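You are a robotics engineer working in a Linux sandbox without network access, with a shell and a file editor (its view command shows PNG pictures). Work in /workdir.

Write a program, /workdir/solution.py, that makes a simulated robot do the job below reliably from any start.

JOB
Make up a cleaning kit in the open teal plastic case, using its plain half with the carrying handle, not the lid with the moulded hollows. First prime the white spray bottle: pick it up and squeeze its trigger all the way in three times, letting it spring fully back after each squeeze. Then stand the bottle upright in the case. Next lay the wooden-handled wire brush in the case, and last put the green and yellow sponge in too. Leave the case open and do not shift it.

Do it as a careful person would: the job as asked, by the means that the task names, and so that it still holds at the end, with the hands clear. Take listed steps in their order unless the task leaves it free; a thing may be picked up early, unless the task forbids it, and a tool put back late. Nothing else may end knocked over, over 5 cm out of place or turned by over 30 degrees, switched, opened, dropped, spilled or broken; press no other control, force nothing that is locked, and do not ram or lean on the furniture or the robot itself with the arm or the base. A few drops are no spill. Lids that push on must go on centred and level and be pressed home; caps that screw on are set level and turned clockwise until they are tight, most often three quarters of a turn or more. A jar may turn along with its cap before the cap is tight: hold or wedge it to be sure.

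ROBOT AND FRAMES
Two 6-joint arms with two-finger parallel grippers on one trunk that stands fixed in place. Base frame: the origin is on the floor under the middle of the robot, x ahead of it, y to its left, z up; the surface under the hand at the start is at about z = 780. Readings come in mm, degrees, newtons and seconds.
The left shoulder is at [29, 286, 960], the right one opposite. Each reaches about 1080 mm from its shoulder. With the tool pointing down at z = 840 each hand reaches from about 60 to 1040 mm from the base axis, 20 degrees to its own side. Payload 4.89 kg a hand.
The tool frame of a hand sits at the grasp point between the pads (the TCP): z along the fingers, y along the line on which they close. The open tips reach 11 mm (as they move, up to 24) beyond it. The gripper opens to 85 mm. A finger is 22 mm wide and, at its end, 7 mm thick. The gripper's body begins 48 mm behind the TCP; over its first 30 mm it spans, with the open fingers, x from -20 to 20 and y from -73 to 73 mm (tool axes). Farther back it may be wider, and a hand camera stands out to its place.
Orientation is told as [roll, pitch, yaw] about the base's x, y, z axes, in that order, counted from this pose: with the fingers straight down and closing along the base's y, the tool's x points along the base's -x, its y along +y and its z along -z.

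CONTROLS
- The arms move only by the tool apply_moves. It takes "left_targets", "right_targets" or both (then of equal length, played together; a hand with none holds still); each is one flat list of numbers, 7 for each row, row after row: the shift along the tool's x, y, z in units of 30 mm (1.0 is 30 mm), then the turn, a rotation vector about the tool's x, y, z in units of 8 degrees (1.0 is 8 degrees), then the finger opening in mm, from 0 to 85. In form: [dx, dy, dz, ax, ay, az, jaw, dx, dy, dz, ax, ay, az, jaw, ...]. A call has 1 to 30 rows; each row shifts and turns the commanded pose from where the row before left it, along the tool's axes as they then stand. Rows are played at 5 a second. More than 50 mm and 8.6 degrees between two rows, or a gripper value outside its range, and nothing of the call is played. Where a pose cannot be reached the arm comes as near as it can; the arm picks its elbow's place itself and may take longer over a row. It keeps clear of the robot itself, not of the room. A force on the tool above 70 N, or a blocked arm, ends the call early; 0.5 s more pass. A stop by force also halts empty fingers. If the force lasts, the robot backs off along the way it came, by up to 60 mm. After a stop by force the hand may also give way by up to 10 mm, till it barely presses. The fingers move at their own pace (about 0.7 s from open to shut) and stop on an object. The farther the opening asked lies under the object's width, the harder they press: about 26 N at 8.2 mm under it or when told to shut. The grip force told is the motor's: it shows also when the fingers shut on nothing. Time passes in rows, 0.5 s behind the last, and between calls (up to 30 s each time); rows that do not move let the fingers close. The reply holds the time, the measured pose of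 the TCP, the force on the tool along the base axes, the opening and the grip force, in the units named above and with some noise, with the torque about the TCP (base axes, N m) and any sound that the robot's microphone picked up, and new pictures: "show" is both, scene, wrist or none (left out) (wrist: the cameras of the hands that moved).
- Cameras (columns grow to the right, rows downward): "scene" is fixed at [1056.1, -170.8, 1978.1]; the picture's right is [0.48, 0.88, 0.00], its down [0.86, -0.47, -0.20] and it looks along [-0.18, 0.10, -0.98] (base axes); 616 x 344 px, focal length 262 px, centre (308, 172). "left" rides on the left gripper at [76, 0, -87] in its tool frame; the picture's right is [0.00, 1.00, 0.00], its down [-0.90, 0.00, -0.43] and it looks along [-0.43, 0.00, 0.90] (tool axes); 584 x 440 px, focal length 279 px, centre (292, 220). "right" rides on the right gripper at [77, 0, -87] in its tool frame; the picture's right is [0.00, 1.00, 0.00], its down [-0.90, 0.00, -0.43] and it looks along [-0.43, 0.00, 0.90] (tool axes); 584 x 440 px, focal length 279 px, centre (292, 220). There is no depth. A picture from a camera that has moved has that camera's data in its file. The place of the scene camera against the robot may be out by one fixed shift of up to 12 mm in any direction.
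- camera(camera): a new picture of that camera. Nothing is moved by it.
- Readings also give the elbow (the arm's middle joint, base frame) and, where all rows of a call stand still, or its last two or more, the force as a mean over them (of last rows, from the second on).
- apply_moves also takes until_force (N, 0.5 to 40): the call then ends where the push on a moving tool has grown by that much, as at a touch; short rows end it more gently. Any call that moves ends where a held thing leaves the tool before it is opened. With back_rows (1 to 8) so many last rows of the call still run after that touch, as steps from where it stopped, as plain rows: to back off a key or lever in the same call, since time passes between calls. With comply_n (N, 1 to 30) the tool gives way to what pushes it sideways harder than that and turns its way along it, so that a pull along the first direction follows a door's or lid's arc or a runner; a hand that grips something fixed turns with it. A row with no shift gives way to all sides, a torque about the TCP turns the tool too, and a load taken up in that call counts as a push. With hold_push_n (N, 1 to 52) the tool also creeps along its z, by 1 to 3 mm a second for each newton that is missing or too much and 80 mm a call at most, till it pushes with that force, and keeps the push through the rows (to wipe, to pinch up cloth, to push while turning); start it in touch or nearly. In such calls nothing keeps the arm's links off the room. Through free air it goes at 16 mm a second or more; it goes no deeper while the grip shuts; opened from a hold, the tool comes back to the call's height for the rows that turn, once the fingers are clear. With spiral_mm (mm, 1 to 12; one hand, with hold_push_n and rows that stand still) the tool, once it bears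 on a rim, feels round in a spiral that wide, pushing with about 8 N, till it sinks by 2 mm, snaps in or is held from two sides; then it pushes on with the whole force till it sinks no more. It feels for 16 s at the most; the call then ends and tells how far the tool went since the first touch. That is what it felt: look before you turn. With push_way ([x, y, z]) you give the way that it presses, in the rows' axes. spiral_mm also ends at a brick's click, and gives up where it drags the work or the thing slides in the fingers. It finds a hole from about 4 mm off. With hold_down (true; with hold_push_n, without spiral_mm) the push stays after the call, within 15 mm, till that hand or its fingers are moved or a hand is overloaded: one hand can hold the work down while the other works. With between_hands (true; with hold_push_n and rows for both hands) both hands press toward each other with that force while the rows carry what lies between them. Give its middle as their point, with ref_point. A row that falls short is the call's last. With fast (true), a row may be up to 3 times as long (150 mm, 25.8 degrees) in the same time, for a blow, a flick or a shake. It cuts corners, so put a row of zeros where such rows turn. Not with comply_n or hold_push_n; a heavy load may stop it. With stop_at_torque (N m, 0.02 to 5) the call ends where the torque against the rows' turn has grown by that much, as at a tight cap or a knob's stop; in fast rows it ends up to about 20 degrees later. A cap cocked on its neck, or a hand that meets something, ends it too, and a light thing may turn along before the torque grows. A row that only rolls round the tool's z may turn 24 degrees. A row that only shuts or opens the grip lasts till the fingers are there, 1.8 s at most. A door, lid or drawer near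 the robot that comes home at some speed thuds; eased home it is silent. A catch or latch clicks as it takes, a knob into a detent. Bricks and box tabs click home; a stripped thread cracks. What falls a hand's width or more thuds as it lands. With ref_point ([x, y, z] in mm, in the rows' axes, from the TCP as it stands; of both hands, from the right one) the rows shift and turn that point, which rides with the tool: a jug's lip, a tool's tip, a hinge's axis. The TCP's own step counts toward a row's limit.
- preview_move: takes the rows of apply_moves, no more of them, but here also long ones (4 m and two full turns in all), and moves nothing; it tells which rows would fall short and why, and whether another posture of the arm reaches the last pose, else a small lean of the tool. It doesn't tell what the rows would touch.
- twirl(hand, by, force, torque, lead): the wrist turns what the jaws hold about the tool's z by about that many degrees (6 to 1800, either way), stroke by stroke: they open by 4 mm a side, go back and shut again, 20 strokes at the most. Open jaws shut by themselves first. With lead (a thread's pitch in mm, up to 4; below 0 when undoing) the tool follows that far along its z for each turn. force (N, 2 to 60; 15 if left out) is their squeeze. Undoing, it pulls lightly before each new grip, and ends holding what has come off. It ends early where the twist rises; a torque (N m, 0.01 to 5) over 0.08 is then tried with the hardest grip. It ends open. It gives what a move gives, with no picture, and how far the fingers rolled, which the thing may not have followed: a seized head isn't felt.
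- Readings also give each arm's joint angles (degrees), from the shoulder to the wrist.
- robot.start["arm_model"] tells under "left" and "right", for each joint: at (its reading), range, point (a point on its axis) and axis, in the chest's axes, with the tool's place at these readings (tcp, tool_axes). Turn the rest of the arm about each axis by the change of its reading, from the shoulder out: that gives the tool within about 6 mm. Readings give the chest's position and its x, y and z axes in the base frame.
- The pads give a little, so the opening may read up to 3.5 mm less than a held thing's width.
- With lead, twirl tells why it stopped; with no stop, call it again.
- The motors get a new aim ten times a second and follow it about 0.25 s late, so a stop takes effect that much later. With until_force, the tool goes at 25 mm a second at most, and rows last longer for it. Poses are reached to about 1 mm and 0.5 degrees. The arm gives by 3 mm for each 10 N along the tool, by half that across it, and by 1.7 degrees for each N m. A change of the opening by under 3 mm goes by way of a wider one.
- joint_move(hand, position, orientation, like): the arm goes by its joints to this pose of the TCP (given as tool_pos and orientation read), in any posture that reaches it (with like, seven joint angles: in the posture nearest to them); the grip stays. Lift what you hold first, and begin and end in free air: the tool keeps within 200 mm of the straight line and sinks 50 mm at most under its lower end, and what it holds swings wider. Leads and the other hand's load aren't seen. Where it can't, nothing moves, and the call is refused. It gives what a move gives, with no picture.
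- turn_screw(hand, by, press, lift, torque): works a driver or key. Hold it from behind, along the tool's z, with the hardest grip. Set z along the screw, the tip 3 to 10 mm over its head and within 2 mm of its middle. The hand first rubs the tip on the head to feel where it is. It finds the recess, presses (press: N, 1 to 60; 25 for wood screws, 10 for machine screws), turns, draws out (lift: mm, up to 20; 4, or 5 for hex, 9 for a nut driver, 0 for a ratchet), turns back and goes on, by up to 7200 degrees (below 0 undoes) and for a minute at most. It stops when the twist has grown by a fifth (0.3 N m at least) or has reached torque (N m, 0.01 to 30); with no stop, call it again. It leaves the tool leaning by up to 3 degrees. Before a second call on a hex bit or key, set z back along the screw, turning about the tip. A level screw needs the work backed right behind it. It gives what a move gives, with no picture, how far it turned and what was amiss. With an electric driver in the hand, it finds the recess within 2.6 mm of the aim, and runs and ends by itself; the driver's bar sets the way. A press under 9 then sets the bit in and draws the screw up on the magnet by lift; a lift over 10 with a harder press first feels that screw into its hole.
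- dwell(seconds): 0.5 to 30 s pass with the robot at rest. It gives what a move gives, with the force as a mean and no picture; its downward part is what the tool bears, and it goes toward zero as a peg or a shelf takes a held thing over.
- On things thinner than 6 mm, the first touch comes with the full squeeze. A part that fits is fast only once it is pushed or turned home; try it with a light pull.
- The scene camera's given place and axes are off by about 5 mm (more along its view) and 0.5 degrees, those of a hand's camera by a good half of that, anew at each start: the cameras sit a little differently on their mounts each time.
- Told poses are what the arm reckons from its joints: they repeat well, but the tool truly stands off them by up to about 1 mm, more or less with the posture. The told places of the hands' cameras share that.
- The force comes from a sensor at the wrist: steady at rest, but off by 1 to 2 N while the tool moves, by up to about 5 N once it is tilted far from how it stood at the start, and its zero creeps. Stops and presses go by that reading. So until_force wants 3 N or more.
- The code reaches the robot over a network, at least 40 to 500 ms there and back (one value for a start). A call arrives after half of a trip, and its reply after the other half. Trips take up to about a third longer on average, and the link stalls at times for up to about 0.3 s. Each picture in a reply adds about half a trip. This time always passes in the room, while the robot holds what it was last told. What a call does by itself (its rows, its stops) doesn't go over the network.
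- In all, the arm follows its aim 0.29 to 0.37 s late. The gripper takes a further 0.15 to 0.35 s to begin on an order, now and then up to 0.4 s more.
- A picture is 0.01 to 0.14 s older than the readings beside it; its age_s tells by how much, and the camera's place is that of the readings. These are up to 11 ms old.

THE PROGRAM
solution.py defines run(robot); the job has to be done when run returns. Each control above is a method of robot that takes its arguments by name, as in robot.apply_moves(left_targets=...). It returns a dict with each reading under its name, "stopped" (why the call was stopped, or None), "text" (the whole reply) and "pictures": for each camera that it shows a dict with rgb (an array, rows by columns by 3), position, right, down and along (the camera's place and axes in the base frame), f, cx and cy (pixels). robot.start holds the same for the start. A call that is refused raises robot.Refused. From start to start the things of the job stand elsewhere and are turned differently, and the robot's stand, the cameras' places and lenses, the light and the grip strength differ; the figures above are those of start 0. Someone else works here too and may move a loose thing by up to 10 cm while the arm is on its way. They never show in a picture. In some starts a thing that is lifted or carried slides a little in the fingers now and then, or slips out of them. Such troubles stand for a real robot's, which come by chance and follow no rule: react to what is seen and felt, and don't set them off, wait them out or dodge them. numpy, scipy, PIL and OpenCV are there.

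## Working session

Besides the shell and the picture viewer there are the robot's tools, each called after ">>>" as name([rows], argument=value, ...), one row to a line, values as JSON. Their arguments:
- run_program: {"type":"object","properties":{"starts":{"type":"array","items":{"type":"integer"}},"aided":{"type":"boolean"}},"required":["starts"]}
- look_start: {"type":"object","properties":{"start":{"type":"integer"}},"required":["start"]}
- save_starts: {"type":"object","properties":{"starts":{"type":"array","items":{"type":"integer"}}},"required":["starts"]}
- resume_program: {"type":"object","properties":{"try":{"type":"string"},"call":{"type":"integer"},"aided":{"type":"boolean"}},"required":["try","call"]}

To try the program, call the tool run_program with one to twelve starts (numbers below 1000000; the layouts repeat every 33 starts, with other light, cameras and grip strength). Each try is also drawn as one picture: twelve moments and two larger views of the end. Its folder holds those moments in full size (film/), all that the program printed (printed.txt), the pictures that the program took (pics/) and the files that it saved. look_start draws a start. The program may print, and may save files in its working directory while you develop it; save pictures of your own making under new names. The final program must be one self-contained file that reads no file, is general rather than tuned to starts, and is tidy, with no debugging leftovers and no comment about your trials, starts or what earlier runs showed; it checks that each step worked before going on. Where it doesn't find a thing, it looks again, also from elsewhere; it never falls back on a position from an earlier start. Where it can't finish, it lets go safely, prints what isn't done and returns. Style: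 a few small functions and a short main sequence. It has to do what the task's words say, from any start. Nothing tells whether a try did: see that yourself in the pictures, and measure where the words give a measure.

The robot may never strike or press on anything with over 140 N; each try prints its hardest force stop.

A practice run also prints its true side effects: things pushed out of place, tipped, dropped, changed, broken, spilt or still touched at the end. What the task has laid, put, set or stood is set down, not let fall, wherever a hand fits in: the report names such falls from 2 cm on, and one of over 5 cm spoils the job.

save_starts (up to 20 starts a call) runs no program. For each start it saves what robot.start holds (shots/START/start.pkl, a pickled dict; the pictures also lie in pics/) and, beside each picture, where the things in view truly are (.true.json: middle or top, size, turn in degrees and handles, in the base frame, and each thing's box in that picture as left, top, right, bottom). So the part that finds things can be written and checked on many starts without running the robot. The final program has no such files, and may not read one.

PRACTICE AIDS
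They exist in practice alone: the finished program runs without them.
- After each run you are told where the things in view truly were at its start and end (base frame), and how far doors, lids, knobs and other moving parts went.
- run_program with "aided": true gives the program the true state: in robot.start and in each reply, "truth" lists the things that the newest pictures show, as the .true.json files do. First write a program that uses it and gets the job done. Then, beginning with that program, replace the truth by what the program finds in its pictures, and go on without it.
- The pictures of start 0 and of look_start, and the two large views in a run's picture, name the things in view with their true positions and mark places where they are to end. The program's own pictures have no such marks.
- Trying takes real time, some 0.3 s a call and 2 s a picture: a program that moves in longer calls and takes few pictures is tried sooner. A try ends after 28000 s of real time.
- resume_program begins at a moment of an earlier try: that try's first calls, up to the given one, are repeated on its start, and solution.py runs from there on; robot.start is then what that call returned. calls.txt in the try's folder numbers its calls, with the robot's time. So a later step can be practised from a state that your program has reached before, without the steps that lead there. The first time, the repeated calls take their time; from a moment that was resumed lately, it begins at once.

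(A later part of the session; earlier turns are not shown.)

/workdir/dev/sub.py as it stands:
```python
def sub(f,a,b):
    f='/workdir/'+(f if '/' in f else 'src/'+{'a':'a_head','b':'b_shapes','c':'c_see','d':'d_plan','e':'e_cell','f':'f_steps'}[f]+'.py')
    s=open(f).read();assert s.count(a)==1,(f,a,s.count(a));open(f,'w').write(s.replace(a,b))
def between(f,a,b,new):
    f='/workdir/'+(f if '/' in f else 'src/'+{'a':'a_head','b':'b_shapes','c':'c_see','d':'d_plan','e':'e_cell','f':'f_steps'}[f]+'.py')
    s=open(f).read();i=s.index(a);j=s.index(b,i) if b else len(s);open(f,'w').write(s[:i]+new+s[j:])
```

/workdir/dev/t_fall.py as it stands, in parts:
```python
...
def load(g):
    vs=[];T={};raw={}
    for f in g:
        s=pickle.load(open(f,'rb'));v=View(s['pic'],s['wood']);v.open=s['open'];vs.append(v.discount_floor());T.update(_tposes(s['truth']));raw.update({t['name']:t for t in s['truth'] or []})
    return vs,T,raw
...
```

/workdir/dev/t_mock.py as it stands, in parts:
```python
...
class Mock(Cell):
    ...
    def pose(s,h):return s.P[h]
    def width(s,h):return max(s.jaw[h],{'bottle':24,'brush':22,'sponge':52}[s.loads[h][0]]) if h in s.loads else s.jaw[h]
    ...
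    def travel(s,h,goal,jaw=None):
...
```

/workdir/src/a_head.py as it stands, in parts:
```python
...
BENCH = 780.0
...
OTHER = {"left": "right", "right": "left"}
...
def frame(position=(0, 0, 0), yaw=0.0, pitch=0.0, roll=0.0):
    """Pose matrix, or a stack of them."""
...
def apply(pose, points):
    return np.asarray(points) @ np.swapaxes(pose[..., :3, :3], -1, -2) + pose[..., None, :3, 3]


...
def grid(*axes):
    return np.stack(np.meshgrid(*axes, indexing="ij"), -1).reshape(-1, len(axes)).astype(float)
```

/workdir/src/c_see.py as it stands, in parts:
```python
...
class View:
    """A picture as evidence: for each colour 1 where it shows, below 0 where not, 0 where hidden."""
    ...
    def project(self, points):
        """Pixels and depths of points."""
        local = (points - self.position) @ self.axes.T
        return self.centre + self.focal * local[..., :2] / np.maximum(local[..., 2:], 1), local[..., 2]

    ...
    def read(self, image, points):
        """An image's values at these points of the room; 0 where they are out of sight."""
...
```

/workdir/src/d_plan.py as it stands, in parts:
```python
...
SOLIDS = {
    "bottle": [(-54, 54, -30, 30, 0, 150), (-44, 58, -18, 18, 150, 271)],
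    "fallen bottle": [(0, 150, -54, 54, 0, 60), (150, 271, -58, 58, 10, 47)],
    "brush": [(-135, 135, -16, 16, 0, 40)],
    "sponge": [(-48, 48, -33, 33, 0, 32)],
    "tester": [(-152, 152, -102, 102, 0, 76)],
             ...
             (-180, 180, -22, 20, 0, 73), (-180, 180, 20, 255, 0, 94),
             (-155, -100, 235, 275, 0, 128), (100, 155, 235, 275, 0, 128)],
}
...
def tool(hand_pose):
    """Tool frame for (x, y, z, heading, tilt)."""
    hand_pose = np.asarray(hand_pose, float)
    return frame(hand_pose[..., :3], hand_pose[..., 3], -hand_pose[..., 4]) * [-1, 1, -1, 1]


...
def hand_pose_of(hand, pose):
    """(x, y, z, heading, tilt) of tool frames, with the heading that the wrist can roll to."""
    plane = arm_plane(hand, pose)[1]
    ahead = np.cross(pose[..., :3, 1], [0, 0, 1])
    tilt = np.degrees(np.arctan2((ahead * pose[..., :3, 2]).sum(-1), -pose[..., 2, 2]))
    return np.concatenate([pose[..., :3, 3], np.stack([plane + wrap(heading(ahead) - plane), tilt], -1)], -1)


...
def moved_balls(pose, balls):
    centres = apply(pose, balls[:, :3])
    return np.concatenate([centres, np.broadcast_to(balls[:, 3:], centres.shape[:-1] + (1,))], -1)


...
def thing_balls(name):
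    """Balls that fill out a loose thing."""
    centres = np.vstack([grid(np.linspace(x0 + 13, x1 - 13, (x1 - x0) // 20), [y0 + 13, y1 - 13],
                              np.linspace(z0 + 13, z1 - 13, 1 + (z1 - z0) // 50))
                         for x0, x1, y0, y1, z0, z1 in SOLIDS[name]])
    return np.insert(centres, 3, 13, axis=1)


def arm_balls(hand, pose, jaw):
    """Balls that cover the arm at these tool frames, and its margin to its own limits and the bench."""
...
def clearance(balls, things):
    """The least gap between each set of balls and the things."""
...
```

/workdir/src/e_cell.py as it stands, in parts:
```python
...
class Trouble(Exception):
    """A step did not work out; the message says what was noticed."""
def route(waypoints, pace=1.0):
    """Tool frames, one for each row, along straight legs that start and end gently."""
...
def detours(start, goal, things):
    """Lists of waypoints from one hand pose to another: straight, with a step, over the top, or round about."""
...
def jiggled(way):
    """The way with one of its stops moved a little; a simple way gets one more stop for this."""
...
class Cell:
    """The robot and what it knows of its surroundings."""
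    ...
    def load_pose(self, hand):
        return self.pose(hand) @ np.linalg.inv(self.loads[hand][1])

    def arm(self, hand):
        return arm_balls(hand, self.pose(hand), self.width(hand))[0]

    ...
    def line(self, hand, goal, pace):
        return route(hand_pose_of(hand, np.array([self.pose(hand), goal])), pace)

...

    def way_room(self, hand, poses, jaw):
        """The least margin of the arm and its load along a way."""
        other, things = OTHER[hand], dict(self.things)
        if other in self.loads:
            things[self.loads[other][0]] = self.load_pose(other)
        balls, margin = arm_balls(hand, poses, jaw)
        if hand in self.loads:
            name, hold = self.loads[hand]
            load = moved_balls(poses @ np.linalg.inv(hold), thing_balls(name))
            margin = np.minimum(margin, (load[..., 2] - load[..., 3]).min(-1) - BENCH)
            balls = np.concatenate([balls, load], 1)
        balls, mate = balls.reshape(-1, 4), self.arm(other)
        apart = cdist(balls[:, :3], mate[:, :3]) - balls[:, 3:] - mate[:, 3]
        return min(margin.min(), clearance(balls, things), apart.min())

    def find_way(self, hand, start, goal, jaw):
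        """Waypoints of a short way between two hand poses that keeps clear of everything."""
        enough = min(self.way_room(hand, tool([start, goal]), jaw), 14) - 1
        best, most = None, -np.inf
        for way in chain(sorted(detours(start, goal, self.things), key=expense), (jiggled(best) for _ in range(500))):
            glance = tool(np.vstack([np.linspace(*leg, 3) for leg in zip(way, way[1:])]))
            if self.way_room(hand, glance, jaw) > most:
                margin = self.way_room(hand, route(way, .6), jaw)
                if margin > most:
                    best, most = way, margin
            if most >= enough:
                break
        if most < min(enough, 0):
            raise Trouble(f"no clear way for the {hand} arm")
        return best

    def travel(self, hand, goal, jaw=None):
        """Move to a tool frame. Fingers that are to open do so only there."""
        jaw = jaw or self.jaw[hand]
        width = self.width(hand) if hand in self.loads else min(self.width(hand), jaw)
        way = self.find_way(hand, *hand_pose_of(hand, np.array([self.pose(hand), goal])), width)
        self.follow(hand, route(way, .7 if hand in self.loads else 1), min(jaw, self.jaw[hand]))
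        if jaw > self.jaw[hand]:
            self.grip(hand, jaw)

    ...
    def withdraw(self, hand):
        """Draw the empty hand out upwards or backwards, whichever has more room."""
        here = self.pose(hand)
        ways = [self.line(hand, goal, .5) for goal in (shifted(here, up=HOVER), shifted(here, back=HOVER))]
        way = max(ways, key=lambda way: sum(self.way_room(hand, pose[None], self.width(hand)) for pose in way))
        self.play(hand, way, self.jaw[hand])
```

```bash
cd /workdir; cat > dev/z_latch.py <<'E'
import sys,pickle,cv2,numpy as np
sys.path.insert(0,'/workdir/dev')
exec(''.join(open(f'/workdir/src/{n}.py').read() for n in 'a_head b_shapes c_see d_plan e_cell f_steps'.split()))
ims=[]
for f in sys.argv[1:]:
    s=pickle.load(open(f,'rb'));v=View(s['pic']);case=s['things']['case']
    im=cv2.resize(s['pic']['rgb'][...,::-1],None,fx=2,fy=2,interpolation=cv2.INTER_CUBIC)
    for b in SOLIDS['case'][-3:]:
        P=grid(b[0:2],b[2:4],b[4:6]);p,d=v.project(apply(case,P));p=(p*2+.5).astype(int)
        for i in range(8):
            for j in range(i):
                if bin(i^j).count('1')==1 and d[i]>20 and d[j]>20: cv2.line(im,tuple(p[i].tolist()),tuple(p[j].tolist()),(0,255,255),1)
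    ims.append(im[::-1,::-1])
cv2.imwrite('/workdir/view/a.png',np.vstack(ims) if len(ims)>1 else ims[0])
E
python3 dev/z_latch.py runs/017_start135/snap_006_left.pkl runs/017_start135/snap_011_right.pkl
```

```text
(no output)
```

View /workdir/view/a.png

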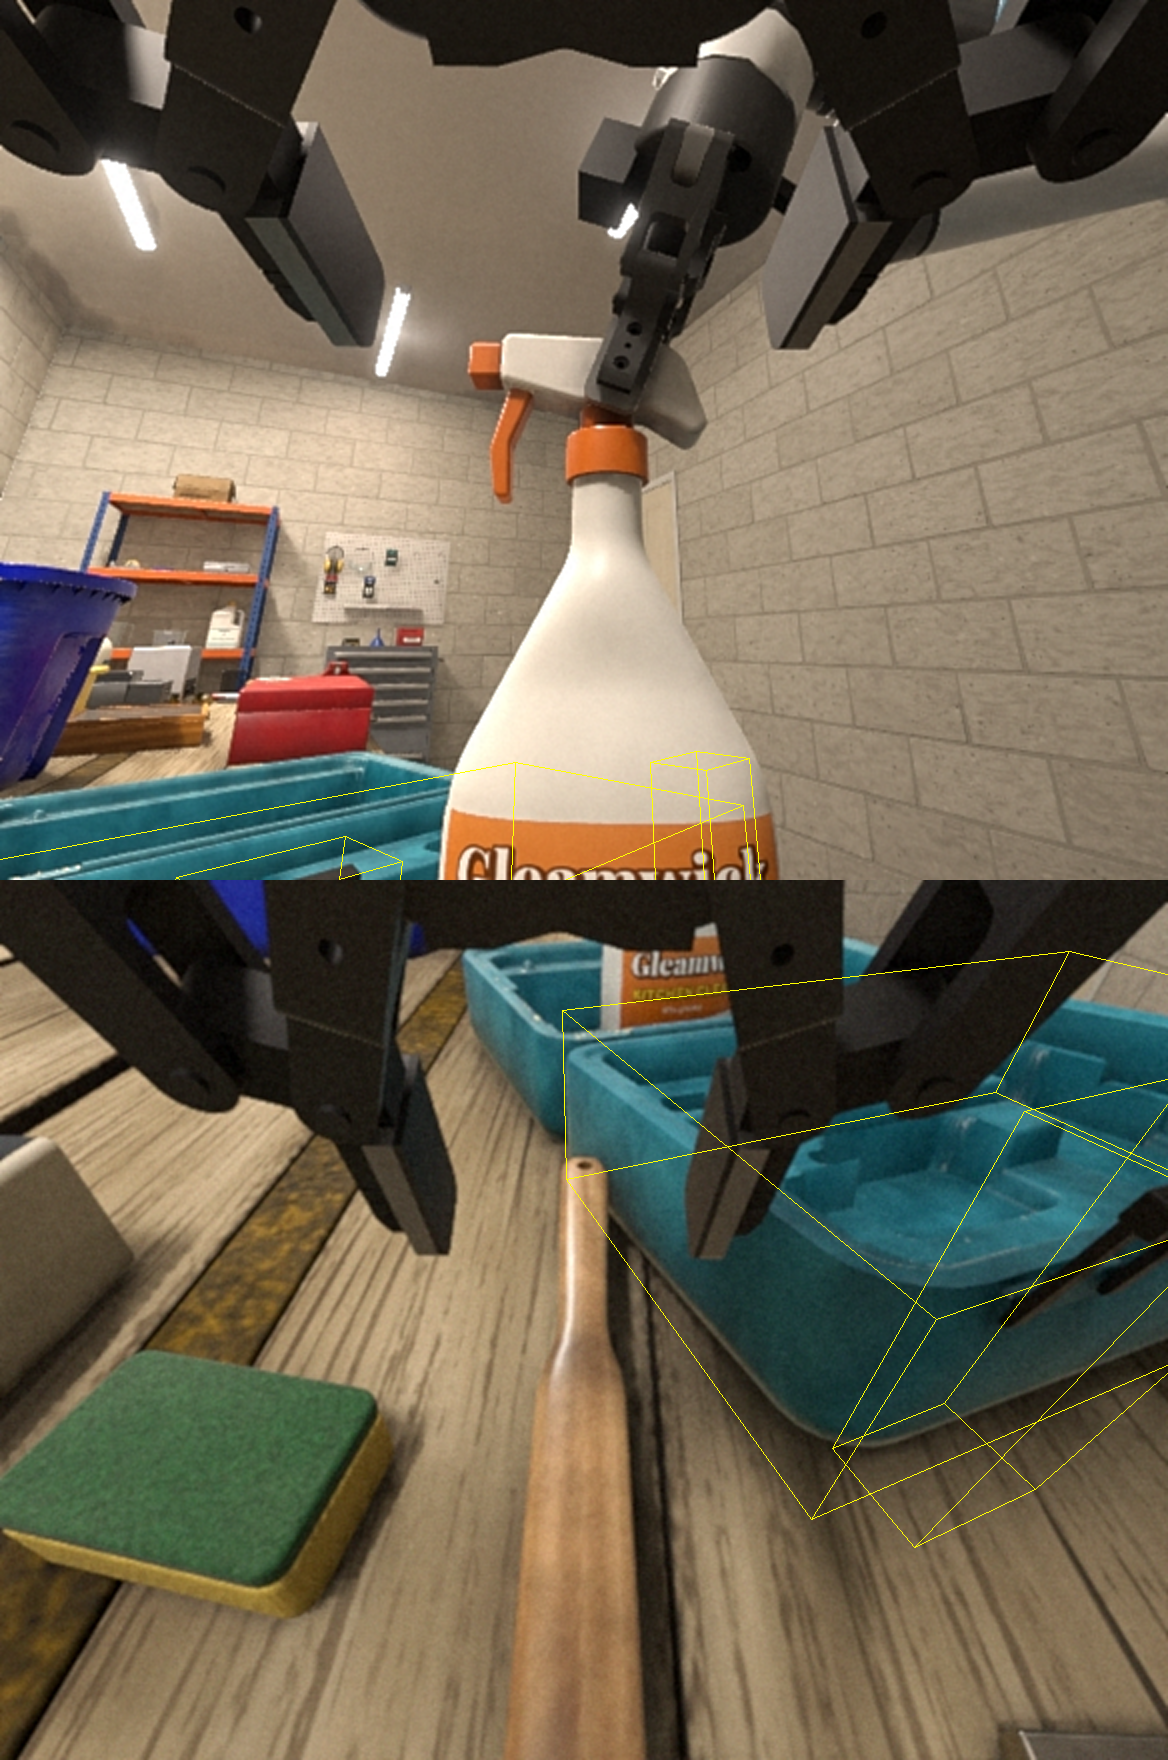

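```bash
cd /workdir; cat > dev/z_latch2.py <<'E'
import sys,pickle,cv2,glob,numpy as np
exec(''.join(open(f'/workdir/src/{n}.py').read() for n in 'a_head b_shapes c_see d_plan e_cell f_steps'.split()))
cand=[]
for f in sorted(glob.glob('/workdir/runs/01[347]*/snap_*.pkl')):
    s=pickle.load(open(f,'rb'))
    if s['cam']=='scene' or not s['truth']: continue
    T={t['name']:t for t in s['truth']}
    if 'tool case' not in T: continue
    for n,t in T.items():
        if 'latch' in n and abs(t['now']-17)<1:
            p=s['pic'];d=np.array(t['centre'])-p['position'];loc=np.array([p['right'],p['down'],p['along']])@d
            u=np.array([p['cx'],p['cy']])+p['f']*loc[:2]/loc[2]
            el=np.degrees(np.arcsin(d[2]/np.linalg.norm(d)))
            if loc[2]>0 and 50<u[0]<534 and 50<u[1]<390 and abs(el)<35: cand.append((np.linalg.norm(d),f,n,el))
cand.sort();ims=[];seen=set()
for dist,f,n,el in cand:
    if f.split('/')[3] in seen: continue
    seen.add(f.split('/')[3])
    s=pickle.load(open(f,'rb'));v=View(s['pic']);T={t['name']:t for t in s['truth']};t=T['tool case'];a=np.radians(t['yaw']+90)
    case=frame(np.array(t['centre'])+151*np.array([np.cos(a),np.sin(a),0])-[0,0,36],t['yaw'])
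    K=4;im=cv2.resize(s['pic']['rgb'][...,::-1],None,fx=K,fy=K,interpolation=cv2.INTER_CUBIC);im=(255*(im/255)**.6).astype(np.uint8)
    for b in SOLIDS['case'][-2:]:
        P=grid(b[0:2],b[2:4],(90,b[5]));p,d=v.project(apply(case,P));p=(p*K+K/2).astype(int)
        for i in range(8):
            for j in range(i):
                if bin(i^j).count('1')==1 and d[i]>20 and d[j]>20: cv2.line(im,tuple(p[i].tolist()),tuple(p[j].tolist()),(0,255,255),1)
    c=(v.project(np.array([T[n]['centre']],float))[0][0]*K).astype(int)
    ims.append(im[c[1]-200:c[1]+200,c[0]-200:c[0]+200][::-1,::-1]);print(round(dist),f,n,round(el),apply(np.linalg.inv(case),[T[n]['centre'],T[n]['pivot'],T[n]['handles'][0]]).round(0).tolist())
    if len(ims)==6:break
while len(ims)<6: ims.append(ims[0]*0)
cv2.imwrite('/workdir/view/a.png',np.vstack([np.hstack(ims[:3]),np.hstack(ims[3:])]))
E
python3 dev/z_latch2.py
```

```text
509 /workdir/runs/014_start52/snap_012_right.pkl inner tool case latch -26 [[130.0, 265.0, 114.0], [130.0, 259.0, 87.0], [130.0, 272.0, 121.0]]
511 /workdir/runs/014_start59/snap_015_right.pkl outer tool case latch -24 [[-130.0, 266.0, 114.0], [-129.0, 260.0, 87.0], [-129.0, 272.0, 121.0]]
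552 /workdir/runs/013_start49/snap_009_left.pkl inner tool case latch -9 [[126.0, 267.0, 114.0], [126.0, 262.0, 87.0], [126.0, 274.0, 121.0]]
559 /workdir/runs/013_start50/snap_011_left.pkl outer tool case latch -8 [[-127.0, 267.0, 114.0], [-126.0, 261.0, 87.0], [-127.0, 274.0, 121.0]]
581 /workdir/runs/014_start49/snap_009_left.pkl inner tool case latch -8 [[126.0, 267.0, 114.0], [126.0, 262.0, 87.0], [126.0, 274.0, 121.0]]
600 /workdir/runs/014_start55/snap_011_left.pkl inner tool case latch -8 [[132.0, 266.0, 114.0], [131.0, 259.0, 87.0], [132.0, 272.0, 121.0]]
```

View /workdir/view/a.png

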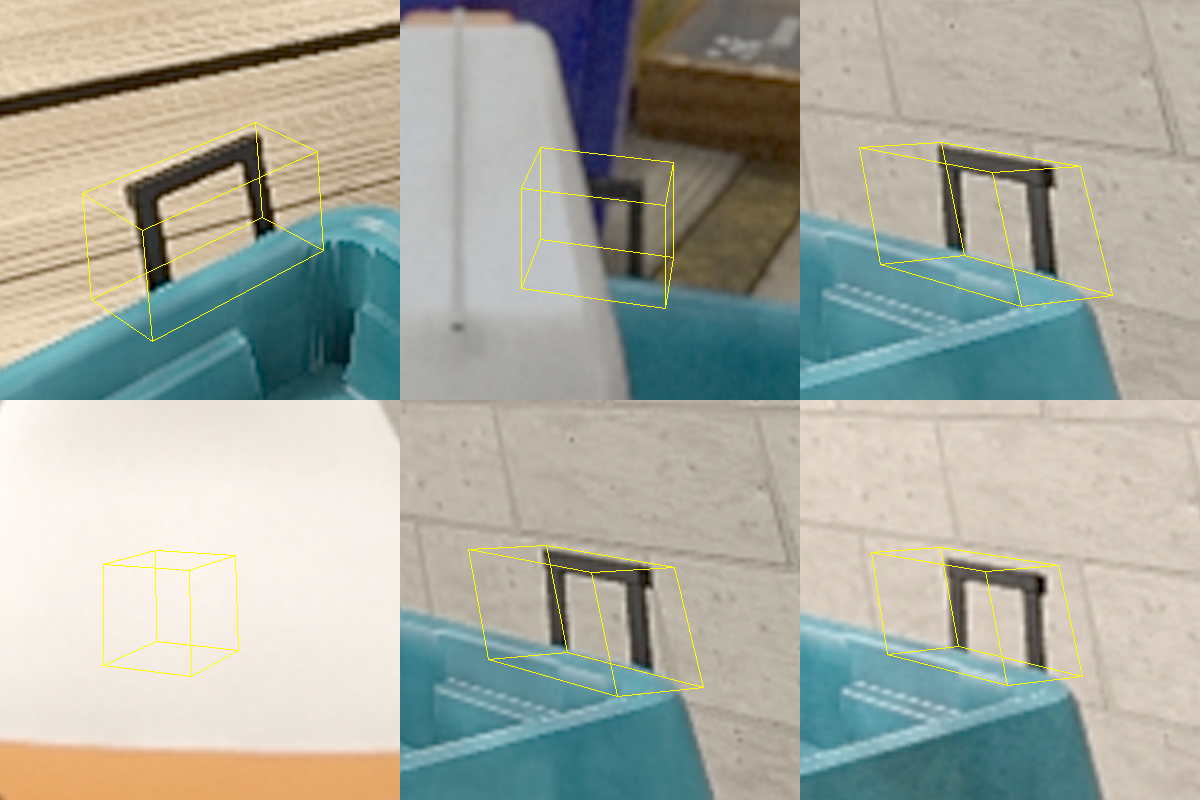

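```bash
cd /workdir; cat dev/t_mock.py; cat > dev/t_way.py <<'E'
import sys,pickle,numpy as np,time
exec(''.join(open(f'/workdir/src/{n}.py').read() for n in 'a_head b_shapes c_see d_plan e_cell f_steps'.split()))
s=pickle.load(open('/workdir/runs/017_start135/snap_011_right.pkl','rb'))
c=Cell.__new__(Cell);c.things=dict(s['things']);brush=frame((705,-9,780),136);del c.things['brush']
P={'left':tool((430,480,1200,0,0)),'right':tool((689,6,863,-44,20))}
c.pose=lambda h:P[h];c.width=lambda h:{'left':85,'right':29.6}[h]
c.loads={'right':('brush',np.linalg.inv(brush)@tool((689,6,813,-44,20)))}
t=time.process_time()
way=c.find_way('right',np.array([689,6,863,-44,20.]),np.array([925,-382,911,68,20.]),29.6)
print(np.round(way),time.process_time()-t)
R=route(way,.7)
for k,p in enumerate(R): print(k,hand_pose_of('right',p).round(0),np.round(c.way_room('right',p[None],29.6),1))
E
python3 dev/t_way.py
```

```text
# whole job without physics: planning only
import json,os
V=os.environ.get('V')
exec(open('/workdir/dev/t_fall.py').read().split("if __name__")[0])
def layout(s):
    T={}
    for c in('left','right','scene'):T.update(_tposes(json.load(open(f'/workdir/shots/{s}/pics/000_{c}.true.json'))['things']))
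    th={n:p[0] for n,p in T.items()};th['tester']=frame(th['sponge'][:3,3]+[200,164,0],45);return th
class Mock(Cell):
    def __init__(s,n,jit=0):
        st=pickle.load(open(f'/workdir/shots/{n}/start.pkl','rb'));s.readings=dict(st);s.P={h:Cell.pose(s,h) for h in SIDE}
        s.jaw={h:85. for h in SIDE};s.things=layout(n);s.loads={};s.failed_holds={n:[] for n in ORDER};s.looks=dict(LOOKS);s.lookouts=cycle(LOOKOUTS);s.packed,s.dropped,s.squeezes=set(),set(),0
        s.overview=[View(p) for p in st['pictures'].values()];s.log=[];s.rows=0
    def pose(s,h):return s.P[h]
    def width(s,h):return max(s.jaw[h],{'bottle':24,'brush':22,'sponge':52}[s.loads[h][0]]) if h in s.loads else s.jaw[h]
    def look(s,c):return None
    def play(s,h,poses,jaws,**k):
        s.jaw[h]=np.broadcast_to(jaws,len(poses))[-1];s.P[h]=poses[-1];s.rows+=len(poses);return True
    def feel(s,h,goal,slack):
        s.P[h]=shifted(goal,15) if slack==22 else goal;return 0
    def travel(s,h,goal,jaw=None):
        t=time.time();f=s.follow
        def rec(hand,poses,j=None):
            m=s.way_room(h,poses,min(s.width(h),jaw or 85));e=s.way_room(h,poses[[0,-1]],min(s.width(h),jaw or 85))
            top=poses[:,2,3].max()-poses[[0,-1],2,3].min()
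            if m<3 or time.time()-t>2 or (h in s.loads and top>130):s.log.append(f"{h[0]}{s.loads[h][0][:2] if h in s.loads else ''}:m{m:.0f}/e{e:.0f},up{top:.0f},{time.time()-t:.0f}s")
            if V and h in s.loads:print(s.loads[h][0],hand_pose_of(h,poses[[0,len(poses)//4,len(poses)//2,3*len(poses)//4,-1]]).round().astype(int).tolist(),round(m))
            f(hand,poses,j)
        s.follow=rec
        try:Cell.travel(s,h,goal,jaw)
        finally:del s.follow
def measure(*a):pass
def straighten(*a):pass
def squeeze(c):c.squeezes+=1
def inspect_case(c):
    middle = apply(c.things["case"], [FLOOR])[0];bearing = heading(middle - shoulder("right"));away = frame(yaw=bearing)[:2, 0]
    poses = tool([(*(middle[:2] - gap * away), 1170, bearing, gap / 10) for gap in range(80, 481, 40)])
    c.travel("right", poses[np.argmax(room("right", poses, 85, c.things) >= ROOMY)], 85)
def survey(c):
    lookout = dict(zip(SIDE, next(c.lookouts)))
    for hand in sorted(SIDE, key=lambda hand: SIDE[hand] * c.pose(hand)[1, 3]):c.travel(hand, tool(lookout[hand]), 85)
    inspect_case(c)
def take_hold(cell, hand, name, hold, skew=0):
    cell.park(OTHER[hand]);cell.travel(hand, shifted(cell.things[name] @ frame(yaw=skew) @ hold, HOVER), JAWS[name].take)
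    cell.P[hand]=cell.things[name] @ frame(yaw=skew) @ hold;cell.jaw[hand]=JAWS[name].grip
    cell.log.append(f'{hand[0].upper()}{name[:2]}'+(f'~{skew}' if skew else '')+f"({room(hand,cell.P[hand][None],JAWS[name].take,without(cell.things,name))[0]:.0f})")
_sd=set_down
def set_down(cell,hand,place):
    name,hold=cell.loads[hand];cell.log.append(f"v({min(room(hand,(place@hold)[None],JAWS[name].release,cell.things)[0],clearance(moved_balls(place,thing_balls(name)),cell.things)):.0f})");_sd(cell,hand,place)
def make(n):
    c=Mock(n%33)
    if n>=33:
        rng=np.random.default_rng(n)
        for name in ORDER:
            for _ in range(50):
                a=rng.uniform(0,360);P=frame(rng.uniform(30,100)*frame(yaw=a)[:3,0])@c.things[name]@frame(yaw=rng.uniform(-30,30))
                on=np.max([v.sample('wood',apply(P,[[0,0,0],[30,30,0],[-30,-30,0]])) for v in c.overview],0).max()>0
                if on and clearance(moved_balls(P,thing_balls(name)),without(c.things,name))>8:c.things[name]=P;break
    return c
def sim(c,tag):
    t=time.time()
    for k in range(4):
        try:
            if k:let_go(c)
            pack(c);r='ok';break
        except Trouble as e:r='FAIL';c.log.append('!'+str(e)[:22])
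    print(tag,r,f'{time.time()-t:.0f}s',*c.log,flush=True)
if __name__=='__main__':
    for n in map(int,sys.argv[1:]):sim(make(n),n)
[[ 689.    6.  863.  -44.   20.]
 [ 689.    6.  936.  -44.   20.]
 [ 700. -550.  936.   12.   20.]
 [ 925. -382.  911.   68.   20.]] 2.659069549
0 [689.   6. 863. -44.  20.] -4.7
1 [689.   6. 874. -44.  20.] -4.7
2 [689.   6. 900. -44.  20.] -3.1
3 [689.   6. 925. -44.  20.] 18.7
4 [689.   6. 936. -44.  20.] 20.0
5 [689.   4. 936. -44.  20.] 20.0
6 [689.  -2. 936. -43.  20.] 20.0
7 [689. -11. 936. -42.  20.] 20.0
8 [690. -23. 936. -41.  20.] 20.0
9 [690. -38. 936. -40.  20.] 20.0
10 [690. -56. 936. -38.  20.] 20.0
11 [691. -76. 936. -36.  20.] 15.3
12 [691. -98. 936. -34.  20.] -1.6
13 [ 692. -121.  936.  -31.   20.] -5.0
14 [ 692. -147.  936.  -29.   20.] -5.0
15 [ 693. -173.  936.  -26.   20.] -0.9
16 [ 693. -201.  936.  -23.   20.] 20.0
17 [ 694. -229.  936.  -20.   20.] 15.7
18 [ 694. -258.  936.  -17.   20.] 4.8
19 [ 695. -286.  936.  -15.   20.] -4.1
20 [ 695. -315.  936.  -12.   20.] 10.2
21 [ 696. -343.  936.   -9.   20.] 20.0
22 [ 696. -371.  936.   -6.   20.] 20.0
23 [ 697. -397.  936.   -3.   20.] 20.0
24 [ 697. -423.  936.   -1.   20.] 20.0
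25 [ 698. -446.  936.    2.   20.] 20.0
26 [ 698. -468.  936.    4.   20.] 20.0
27 [ 699. -488.  936.    6.   20.] 20.0
28 [ 699. -506.  936.    8.   20.] 20.0
29 [ 699. -521.  936.    9.   20.] 20.0
30 [ 700. -533.  936.   10.   20.] 20.0
31 [ 700. -542.  936.   11.   20.] 20.0
32 [ 700. -548.  936.   12.   20.] 20.0
33 [ 700. -550.  936.   12.   20.] 20.0
34 [ 702. -549.  936.   12.   20.] 20.0
35 [ 707. -545.  935.   14.   20.] 20.0
36 [ 715. -539.  934.   16.   20.] 20.0
37 [ 726. -531.  933.   18.   20.] 20.0
38 [ 739. -521.  932.   22.   20.] 20.0
39 [ 753. -510.  930.   25.   20.] 20.0
40 [ 769. -498.  928.   29.   20.] 20.0
41 [ 786. -486.  926.   33.   20.] 20.0
42 [ 804. -473.  924.   38.   20.] 20.0
43 [ 821. -459.  923.   42.   20.] 19.6
44 [ 839. -446.  921.   47.   20.] 12.7
45 [ 856. -434.  919.   51.   20.] 8.8
46 [ 872. -422.  917.   55.   20.] 7.7
47 [ 886. -411.  915.   58.   20.] 9.5
48 [ 899. -401.  914.   62.   20.] 13.1
49 [ 910. -393.  913.   64.   20.] 15.8
50 [ 918. -387.  912.   66.   20.] 19.5
51 [ 923. -383.  911.   68.   20.] 19.0
52 [ 925. -382.  911.   68.   20.] 18.4
```

```bash
cd /workdir/dev; python3 - <<'E'
from sub import *
between('e', '    def way_room(self', '    def travel(self', '''    def way_room(self, hand, poses, jaw):
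        """The margin of the arm and its load at each of these tool frames."""
        other, things = OTHER[hand], dict(self.things)
        if other in self.loads:
            things[self.loads[other][0]] = self.load_pose(other)
        balls, margin = arm_balls(hand, poses, jaw)
        if hand in self.loads:
            name, hold = self.loads[hand]
            load = moved_balls(poses @ np.linalg.inv(hold), thing_balls(name))
            margin = np.minimum(margin, (load[..., 2] - load[..., 3]).min(-1) - BENCH)
            balls = np.concatenate([balls, load], 1)
        flat, mate = balls.reshape(-1, 4), self.arm(other)
        apart = (cdist(flat[:, :3], mate[:, :3]) - flat[:, 3:] - mate[:, 3]).reshape(len(poses), -1).min(1)
        return np.min([margin, clearance(balls, things), apart], 0)

    def find_way(self, hand, start, goal, jaw):
        """Waypoints of a short way between two hand poses that keeps clear of everything."""
        ends = tool([start, goal])
        at_ends = self.way_room(hand, ends, jaw)

        def surplus(poses, wanted=15):
            """The least room beyond what is wanted; close to a tight end, less has to do."""
            away = np.linalg.norm((poses[:, None] - ends)[..., :3, :] * [100, 100, 100, 1], axis=(2, 3))
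            feasible = (at_ends - 1 + np.maximum(away - 50, 0) / 6).min(1)
            return (self.way_room(hand, poses, jaw) - np.minimum(feasible, wanted)).min()

        best, most = None, -np.inf
        for way in chain(sorted(detours(start, goal, self.things), key=expense), (jiggled(best) for _ in range(500))):
            glance = tool(np.vstack([np.linspace(*leg, 3) for leg in zip(way, way[1:])]))
            if surplus(glance) > most and (spare := surplus(route(way, .6))) > most:
                best, most = way, spare
            if most >= 0:
                break
        if surplus(route(best, .6), 0) < -2:
            raise Trouble(f"no clear way for the {hand} arm")
        return best

''')
sub('e', 'key=lambda way: sum(self.way_room(hand, pose[None], self.width(hand)) for pose in way))', 'key=lambda way: self.way_room(hand, way, self.width(hand)).mean())')
sub('dev/t_mock.py', "m=s.way_room(h,poses,min(s.width(h),jaw or 85));e=s.way_room(h,poses[[0,-1]],min(s.width(h),jaw or 85))", "M=s.way_room(h,poses,min(s.width(h),jaw or 85));e=M[[0,-1]].min();far=np.linalg.norm(poses[:,None,:3,3]-poses[[0,-1],:3,3],axis=2).min(1)>110;m=M[far].min(initial=20)")
sub('dev/t_mock.py', "if m<3 or", "if m<8 or")
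E
cd ..; python3 --version; python3 dev/t_way.py | head -30 | tail -30 | awk 'NR<6 || NR%3==0'; (timeout 560 python3 dev/t_mock.py $(seq 0 2 32) > /tmp/m0.txt &  timeout 560 python3 dev/t_mock.py $(seq 1 2 32) > /tmp/m1.txt; wait); cat /tmp/m0.txt /tmp/m1.txt
```

```text
Python 3.13.15
[[ 689.    6.  863.  -44.   20.]
 [ 689.    6. 1141.  -44.   20.]
 [ 850. -550. 1141.   12.   20.]
 [ 925. -382.  911.   68.   20.]] 4.685940686
0 [689.   6. 863. -44.  20.] [-4.7]
1 [689.   6. 867. -44.  20.] [-4.7]
4 [689.   6. 912. -44.  20.] [6.6]
7 [689.   6. 988. -44.  20.] [20.]
10 [ 689.    6. 1069.  -44.   20.] [20.]
13 [ 689.    6. 1127.  -44.   20.] [20.]
16 [ 690.    4. 1141.  -44.   20.] [20.]
19 [ 697.  -21. 1141.  -41.   20.] [20.]
22 [ 711.  -71. 1141.  -36.   20.] [20.]
25 [ 731. -138. 1141.  -29.   20.] [20.]
0 ok 38s Rbo(20) v(15) Rbr(20) rbr:m20/e15,up73,3s v(9) Rsp(20) v(8)
2 ok 34s Lbo~-30(20) v(20) Rbo(20) v(20) Rbr(20) v(8) Rsp(20) v(5)
4 ok 24s Rbo(20) rbo:m20/e18,up138,0s v(17) Lbr(20) v(20) Rbr(20) rbr:m16/e10,up198,3s v(6) Rsp(20) v(3)
6 ok 38s Rbo(20) v(17) Lbr(20) v(20) Rbr(20) v(12) Rsp(20) v(9)
8 ok 32s Lbo(20) v(20) Rbo(20) rbo:m16/e20,up30,7s v(13) Rbr(20) v(12) Rsp(20) v(9)
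10 ok 20s Rbo(20) v(18) Rbr(20) v(12) Rsp(20) v(6)
12 ok 25s Rbo(20) v(20) Rbr(20) v(10) Rsp(20) v(7)
14 ok 32s Rbo(20) v(13) Rbr(20) v(12) Rsp(20) v(9)
16 ok 38s Rbo(20) v(17) Rbr(20) v(11) Rsp(20) v(9)
18 ok 41s Lbo~20(20) v(20) Rbo(20) v(20) Rbr(20) v(11) Rsp(20) v(9)
20 ok 40s Lbo~-10(20) v(20) Rbo(20) v(8) Lbr(20) v(20) Rbr(20) v(12) Rsp(7) v(9)
22 ok 40s Lbo~-10(20) v(20) Rbo(20) v(20) Rbr(20) v(12) Rsp(20) v(9)
24 ok 28s Lbo(20) v(20) Rbo(20) v(7) Rbr(12) v(9) Rsp(20) v(6)
26 ok 30s Rbo(20) rbo:m16/e20,up0,6s v(8) Rbr(20) v(9) Rsp(20) v(5)
28 ok 39s Rbo(20) v(20) Lbr(20) v(20) Rbr(20) v(12) Rsp(20) v(9)
30 ok 37s Lbo~-10(20) v(20) Rbo(20) v(17) Rbr(20) v(9) Rsp(20) v(9)
1 ok 47s Rbo(20) v(11) Lbr(20) v(20) Rbr(20) rbr:m20/e18,up73,2s v(11) Rsp(20) v(9)
3 ok 39s Rbo(20) rbo:m20/e20,up150,0s v(18) Rbr(9) rbr:m18/e-6,up138,3s v(9) Rsp(20) v(6)
5 ok 21s Rbo(20) v(20) Rbo(20) v(12) Rbr(20) v(8) Rsp(20) v(10)
7 ok 34s Rbo~-10(20) v(20) Rbo(20) v(17) Rbr(20) v(11) Rsp(20) v(9)
9 ok 27s Lbo~20(20) v(20) Rbo(20) v(20) Rbr(20) v(12) Rsp(20) v(9)
11 ok 18s Rbo(20) v(11) Rbr(20) v(12) Rsp(20) v(9)
13 ok 29s Rbo(20) v(18) Rbr(20) v(9) Rsp(20) v(8)
15 ok 42s Lbo(20) v(20) Rbo(20) v(11) Rbr(20) v(14) Rsp(20) v(9)
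17 ok 45s Lbo~20(20) v(20) Rbo(20) v(18) Rbr(20) rbr:m17/e17,up278,4s v(11) Lsp(16) v(20) Rsp(16) v(6)
19 ok 34s Lbo(20) v(20) Rbo(14) rbo:m20/e14,up0,10s v(17) Rbr(20) v(6) Rsp(20) v(7)
21 ok 28s Rbo~20(20) v(20) Rbo(20) v(14) Rbr(20) v(8) Rsp(20) v(9)
23 ok 38s Lbo(19) v(20) Rbo(20) v(17) Rbr(20) v(9) Rsp(20) v(6)
25 ok 35s Lbo~-10(20) v(20) Rbo(20) v(13) Rbr(20) v(12) Rsp(20) v(9)
27 ok 34s Lbo(20) v(20) Rbo(20) v(20) Rbr(20) v(12) Rsp(20) v(9)
29 ok 24s Rbo(20) v(10) Rbr(20) v(9) Rsp(20) v(4)
31 ok 37s Rbo(20) v(17) Rbr(20) v(9) Rsp(20) v(9)
```

```bash
cd /workdir/dev; python3 - <<'E'
from sub import *
sub('e', 'wanted=15', 'wanted=12')
sub('d', '(-155, -100, 235, 275, 0, 128), (100, 155, 235, 275, 0, 128)', '(-160, -100, 240, 283, 0, 135), (100, 160, 240, 283, 0, 135)')
E
cd ..; python3 dev/t_way.py | awk 'NR<8 || NR%3==0'; (timeout 570 python3 dev/t_mock.py $(seq 33 2 63) > /tmp/m0.txt &  timeout 570 python3 dev/t_mock.py $(seq 34 2 64) > /tmp/m1.txt; wait); cat /tmp/m0.txt /tmp/m1.txt
```

```text
[[ 689.    6.  863.  -44.   20.]
 [ 689.    6. 1001.  -44.   20.]
 [ 700. -550. 1001.   12.   20.]
 [ 925. -382. 1001.   68.   20.]
 [ 925. -382.  911.   68.   20.]] 3.205011067
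0 [689.   6. 863. -44.  20.] [-4.7]
1 [689.   6. 869. -44.  20.] [-4.7]
3 [689.   6. 907. -44.  20.] [2.1]
6 [689.   6. 979. -44.  20.] [20.]
9 [ 689.    4. 1001.  -44.   20.] [20.]
12 [ 690.  -23. 1001.  -41.   20.] [20.]
15 [ 691.  -76. 1001.  -36.   20.] [20.]
18 [ 692. -147. 1001.  -29.   20.] [20.]
21 [ 694. -229. 1001.  -20.   20.] [20.]
24 [ 695. -315. 1001.  -12.   20.] [20.]
27 [ 697. -397. 1001.   -3.   20.] [20.]
30 [ 698. -468. 1001.    4.   20.] [20.]
33 [ 699. -521. 1001.    9.   20.] [20.]
36 [ 700. -548. 1001.   12.   20.] [20.]
39 [ 707. -545. 1001.   14.   20.] [20.]
42 [ 739. -521. 1001.   22.   20.] [20.]
45 [ 786. -486. 1001.   33.   20.] [20.]
48 [ 839. -446. 1001.   47.   20.] [20.]
51 [ 886. -411. 1001.   58.   20.] [20.]
54 [ 918. -387. 1001.   66.   20.] [20.]
57 [ 925. -382.  992.   68.   20.] [20.]
60 [ 925. -382.  920.   68.   20.] [18.4]
33 ok 35s Rbo(20) v(15) Rbr(15) rbr:m20/e12,up278,5s v(11) Rsp(20) v(5)
35 ok 42s Lbo~-20(20) v(20) Rbo(20) v(20) Rbr(19) v(9) Rsp(20) v(8)
37 ok 27s Rbo(20) v(15) Lbr(20) v(20) Rbr(20) rbr:m13/e10,up98,3s v(6) Rsp(20) v(5)
39 ok 38s Rbo(20) v(17) Lbr(20) v(20) Rbr(20) v(9) Rsp(20) v(9)
41 FAIL 36s !no room to get the bot !no room to get the bot !no room to get the bot !no room to get the bot
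43 ok 22s Rbo(20) v(17) Rbr(20) v(4) Rsp(20) v(12)
45 ok 43s Rbo(20) v(18) Lbr(17) v(20) Rbr(20) v(10) Rsp(20) v(9)
47 ok 36s Rbo(20) v(11) Rbr(20) v(11) Rsp(20) v(9)
49 ok 40s Rbo(20) v(20) Rbr(20) v(12) Rsp(20) v(9)
51 ok 43s Lbo~40(17) v(20) Rbo(20) v(20) Rbr(20) v(6) Rsp(20) v(9)
53 ok 32s Lbo~10(20) v(20) Rbo(20) v(14) Rbr(20) v(6) Rsp(20) v(9)
55 ok 39s Lbo~-20(20) v(20) Rbo(20) v(17) Rbr(20) v(11) Rsp(20) v(9)
57 ok 33s Rbo(20) rbo:m20/e20,up38,4s v(10) Lbr(20) v(20) Rbr(20) v(9) Rsp(20) v(9)
59 ok 30s Lbo(20) v(20) Rbo(20) rbo:m20/e20,up0,5s v(10) Rbr(20) v(7) Rsp(20) v(5)
61 ok 41s Rbo(20) v(13) Lbr(14) v(20) Rbr(20) v(14) Rsp(20) v(9)
34 ok 39s Rbo(20) v(11) Rbr(20) v(11) Rsp(20) v(9)
36 ok 45s Rbo(20) rbo:m14/e16,up150,1s v(15) Rbr(20) rbr:m13/e13,up98,3s v(11) Rsp(20) v(6)
38 ok 30s Lbo(20) v(20) Rbo(20) v(12) Rbr(20) v(8) Rsp(20) v(10)
40 ok 32s Lbo~20(20) v(20) Rbo(20) v(12) Rbr(20) v(8) Rsp(20) v(10)
42 ok 29s Lbo~20(20) v(20) Rbo(20) v(20) Rbr(20) v(12) Rsp(20) v(9)
44 ok 33s Rbo(20) v(11) Rbr(20) rbr:m1/e13,up278,6s v(10) Rsp(20) v(7)
46 ok 43s Rbo(20) v(20) Rbr(20) v(12) Rsp(20) v(9)
48 ok 46s Lbo(20) v(20) Rbo(20) v(11) Rbr(20) v(14) Rsp(20) v(9)
50 FAIL 49s !no room to get the bot !no room to get the bot !no room to get the bot !no room to get the bot
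52 ok 31s Lbo(20) v(20) Rbo(18) v(12) Lbr(20) v(20) Rbr(20) v(9) Rsp(20) v(2)
54 ok 24s Rbo(20) v(14) Rbr(20) v(8) Rsp(20) v(9)
56 ok 40s Rbo(20) v(20) Rbo(20) v(17) Rbr(20) v(11) Rsp(20) v(9)
58 ok 35s Lbo(20) v(20) Rbo(20) v(11) Rbr(20) v(12) Rsp(20) v(8)
60 ok 38s Lbo~-20(20) v(20) Rbo(20) v(13) Rbr(20) v(12) Rsp(20) v(9)
62 ok 26s Rbo(20) v(10) Rbr(20) v(6) Rsp(20) v(5)
```

```bash
cd /workdir; sed -n '/fetch brush/,$p' runs/017_start134/log.txt | cut -c1-170 | head -70; grep -h -E "TRIG|n8 .*click" runs/017_start131/log.txt | cut -c1-220 | grep -c click;  V=1 python3 dev/t_mock.py 44
```

```text
fetch brush
plan_berths
  margin 7.7 cpu 2.3
take_hold right brush 0
   #67 t197.4 l n2 [430, 480, 1200, 0, 0] F[0.1, 0.2, 0.4] w85.0/60.8 g0.1 
   #68 t204.5 r n30 [698, 15, 1129, 110, 0] F[0.0, -0.8, -0.8] w85.0/53.6 g0.0 
   #69 t210.0 r n23 [603, 412, 904, 211, -30] F[-0.3, -0.7, 0.9] w85.0/53.6 g0.1 
   #70 snap 13 right
  fit brush q0.96 a11786 at [650. 441. 780.] 30 moved [-4.   1.1  0. ] -0.9 ERR [-1.1  0.2  0. ] yaw 0.4 pitch -0.0 truetilt 0
   #71 t212.0 r n2 [600, 412, 903, 211, -30] F[-0.2, -0.1, 1.0] w85.0/53.6 g0.1 
   #72 t216.5 r n14g [601, 411, 833, 210, -30] F[-1.1, -0.5, 1.8] w85.0/53.6 g0.4 stopped in row 12 (right hand): the force on the tool changed by as much as was asked; t
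   #73 t218.0 r n4g [600, 411, 832, 210, -30] F[-0.8, 0.1, -0.1] w85.0/53.6 g0.0 stopped in row 3 (right hand): the force on the tool changed by as much as was asked; the
TROUBLE in take_hold the fingers met something on the way down to the brush
TROUBLE in fetch the fingers met something on the way down to the brush
let_go
   #74 t219.6 r n1 [600, 411, 833, 210, -30] F[-0.7, 0.2, -0.1] w85.0/73.4 g0.1 
   #75 t222.2 r n8 [561, 389, 911, 210, -30] F[-0.6, -0.3, 0.3] w85.0/73.4 g0.0 
survey
   #76 t229.2 r n30 [659, -158, 1168, 79, 5] F[0.1, 0.5, -1.0] w85.0/73.4 g0.1 
   #77 t233.3 r n16 [701, -380, 1271, 25, 20] F[-1.4, 0.0, 0.1] w85.0/73.4 g0.1 
   #78 t234.8 r n1 [701, -380, 1270, 25, 20] F[-1.0, -0.4, -0.2] w85.0/85.3 g0.1 
   #79 t239.0 l n16 [690, 170, 1270, -25, 25] F[0.3, 0.8, -0.2] w85.0/85.3 g0.0 
  TRUTH wire brush [651. 441. 800.] -> [647. 382. 800.] yaw 40.0 tilt 0
   #80 snap 14 left
   #81 snap 15 right
   #82 snap 16 scene
  fit case q0.83 a87192 at [ 970. -425.  780.] -163 moved [ 0. -0.  0.] -0.0 ERR [ 0.6 -0.4  0. ] yaw -0.1 pitch -0.0 truetilt 0
   #83 t245.1 r n8 [857, -323, 1170, 7, 8] F[-1.1, -0.5, 0.0] w85.0/85.3 g0.0 
   #84 snap 17 right
  fit case q0.91 a78511 at [ 972. -425.  780.] -163 moved [-1.9  0.   0. ] -0.4 ERR [-1.3 -0.4  0. ] yaw -0.5 pitch -0.0 truetilt 0
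  fit bottle q0.80 a6094 at [1007. -248.  788.] 2 moved [3. 1. 0.] -0.0 ERR [5.9 1.2 0. ] yaw 0.9 pitch -0.0 truetilt 0
  fit brush q0.30 a891 at [642. 402. 780.] 33 moved [-0. -0.  0.] -0.4 ERR [ 9.2 18.  -0. ] yaw -6.6 pitch -0.0 truetilt 0
  fit sponge q0.88 a3670 at [698. 171. 780.] 34 moved [0. 0. 0.] -0.0 ERR [ 5.1 -2.2  0. ] yaw -1.2 pitch -0.0 truetilt None
  fit tester q0.54 a29582 at [890. 332. 780.] 46 moved [-2. -0.  0.] 0.8 
fetch brush
plan_berths
  margin 7.7 cpu 1.9
take_hold right brush 0
   #85 t253.2 l n16 [430, 479, 1201, 0, 0] F[-0.2, 0.0, 0.8] w85.0/85.3 g0.0 
   #86 t260.8 r n30 [596, 370, 902, 33, 20] F[-0.5, -0.8, -0.3] w85.0/54.4 g0.0 
   #87 snap 18 right
  fit brush q0.28 a6689 at [686. 436. 780.] 18 moved [55.6  4.5  0. ] -15.9 ERR [64.9 16.2 -0. ] yaw -22.4 pitch -0.0 truetilt 0
TROUBLE in take_hold the brush is not where it was expected
TROUBLE in fetch the brush is not where it was expected
let_go
   #88 t263.0 r n1 [596, 370, 902, 33, 20] F[-0.4, -0.8, -0.3] w85.0/74.5 g0.0 
   #89 t265.6 r n8 [569, 353, 987, 33, 20] F[-0.4, -0.3, -0.5] w85.0/74.5 g0.0 
survey
   #90 t271.1 r n23 [519, -151, 1301, 30, 5] F[-0.7, 0.1, -1.3] w85.0/74.5 g0.0 
   #91 t272.7 r n1 [519, -150, 1301, 30, 5] F[-0.9, 0.1, -1.2] w85.0/85.3 g0.0 
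   #92 t275.1 l n7 [450, 330, 1270, 15, 5] F[-0.1, 0.4, 0.6] w85.0/85.3 g0.2 
   #93 snap 19 left
   #94 snap 20 right
   #95 snap 21 scene
  fit case q0.82 a55321 at [ 969. -423.  780.] -163 moved [-0.  0.  0.] -0.0 ERR [ 1.9 -2.6  0. ] yaw -0.0 pitch -0.0 truetilt 0
   #96 t282.7 r n16 [855, -322, 1168, 7, 8] F[-0.4, -1.1, -0.7] w85.0/85.3 g0.0 
   #97 snap 22 right
  fit case q0.91 a78155 at [ 972. -426.  780.] -164 moved [-2.8  3.   0. ] -0.6 ERR [-0.9  0.5  0. ] yaw -0.6 pitch -0.0 truetilt 0
  fit bottle q0.81 a6126 at [1007. -248.  788.] 1 moved [3.  1.1 0. ] -0.4 ERR [5.9 1.3 0. ] yaw 0.4 pitch -0.0 truetilt 0
  fit brush q0.83 a3641 at [647. 384. 780.] 39 moved [ 2. -0.  0.] -0.9 ERR [1.5 1.6 0. ] yaw -0.9 pitch -0.0 truetilt 0
  fit sponge q0.83 a3313 at [694. 171. 780.] 36 moved [ 2. -1.  0.] 0.0 ERR [1.5 0.5 0. ] yaw 0.6 pitch -0.0 truetilt None
  fit tester q0.53 a18643 at [888. 337. 780.] 45 moved [-2.  1.  0.] -0.4 
fetch brush
plan_berths
  margin 8.1 cpu 2.6
take_hold right brush 0
   #98 t290.3 l n7 [430, 480, 1200, 0, 0] F[0.2, -0.6, 0.8] w85.0/85.3 g0.1 
   #99 t297.8 r n30 [659, 395, 904, 39, 30] F[-0.7, -0.1, 0.1] w85.0/54.4 g0.1 
   #100 snap 23 right
  fit brush q0.95 a11034 at [649. 384. 780.] 40 moved [ 1.2 -1.8  0. ] 0.4 ERR [ 2.6 -0.2  0. ] yaw -0.4 pitch -0.0 truetilt 0
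3
bottle [[811, -47, 1085, -50, 30], [769, -58, 1085, -32, 30], [743, -65, 1085, -21, 30], [685, -81, 1085, 4, 30], [647, -91, 1085, 20, 30]] 20
bottle [[647, -91, 1085, 20, 30], [711, -157, 1108, 21, 30], [831, -281, 1151, 23, 30], [882, -332, 1152, 24, 30], [972, -422, 1133, 26, 30]] 16
brush [[677, 328, 863, -85, 20], [652, 305, 863, -88, 20], [597, 255, 863, -93, 20], [542, 205, 863, -98, 20], [517, 182, 863, -100, 20]] 20
brush [[530, 254, 863, -100, 0], [685, 159, 907, -73, 0], [744, 70, 911, -65, 0], [862, -146, 911, -50, 0], [930, -271, 911, -41, 0]] 20
sponge [[656, 70, 855, 30, 0], [691, 3, 868, 31, 0], [779, -165, 901, 33, 0], [840, -281, 924, 35, 0], [879, -332, 903, 41, 0]] 20
44 ok 30s Rbo(20) v(14) Lbr(20) v(20) Rbr(20) v(8) Rsp(20) v(9)
```

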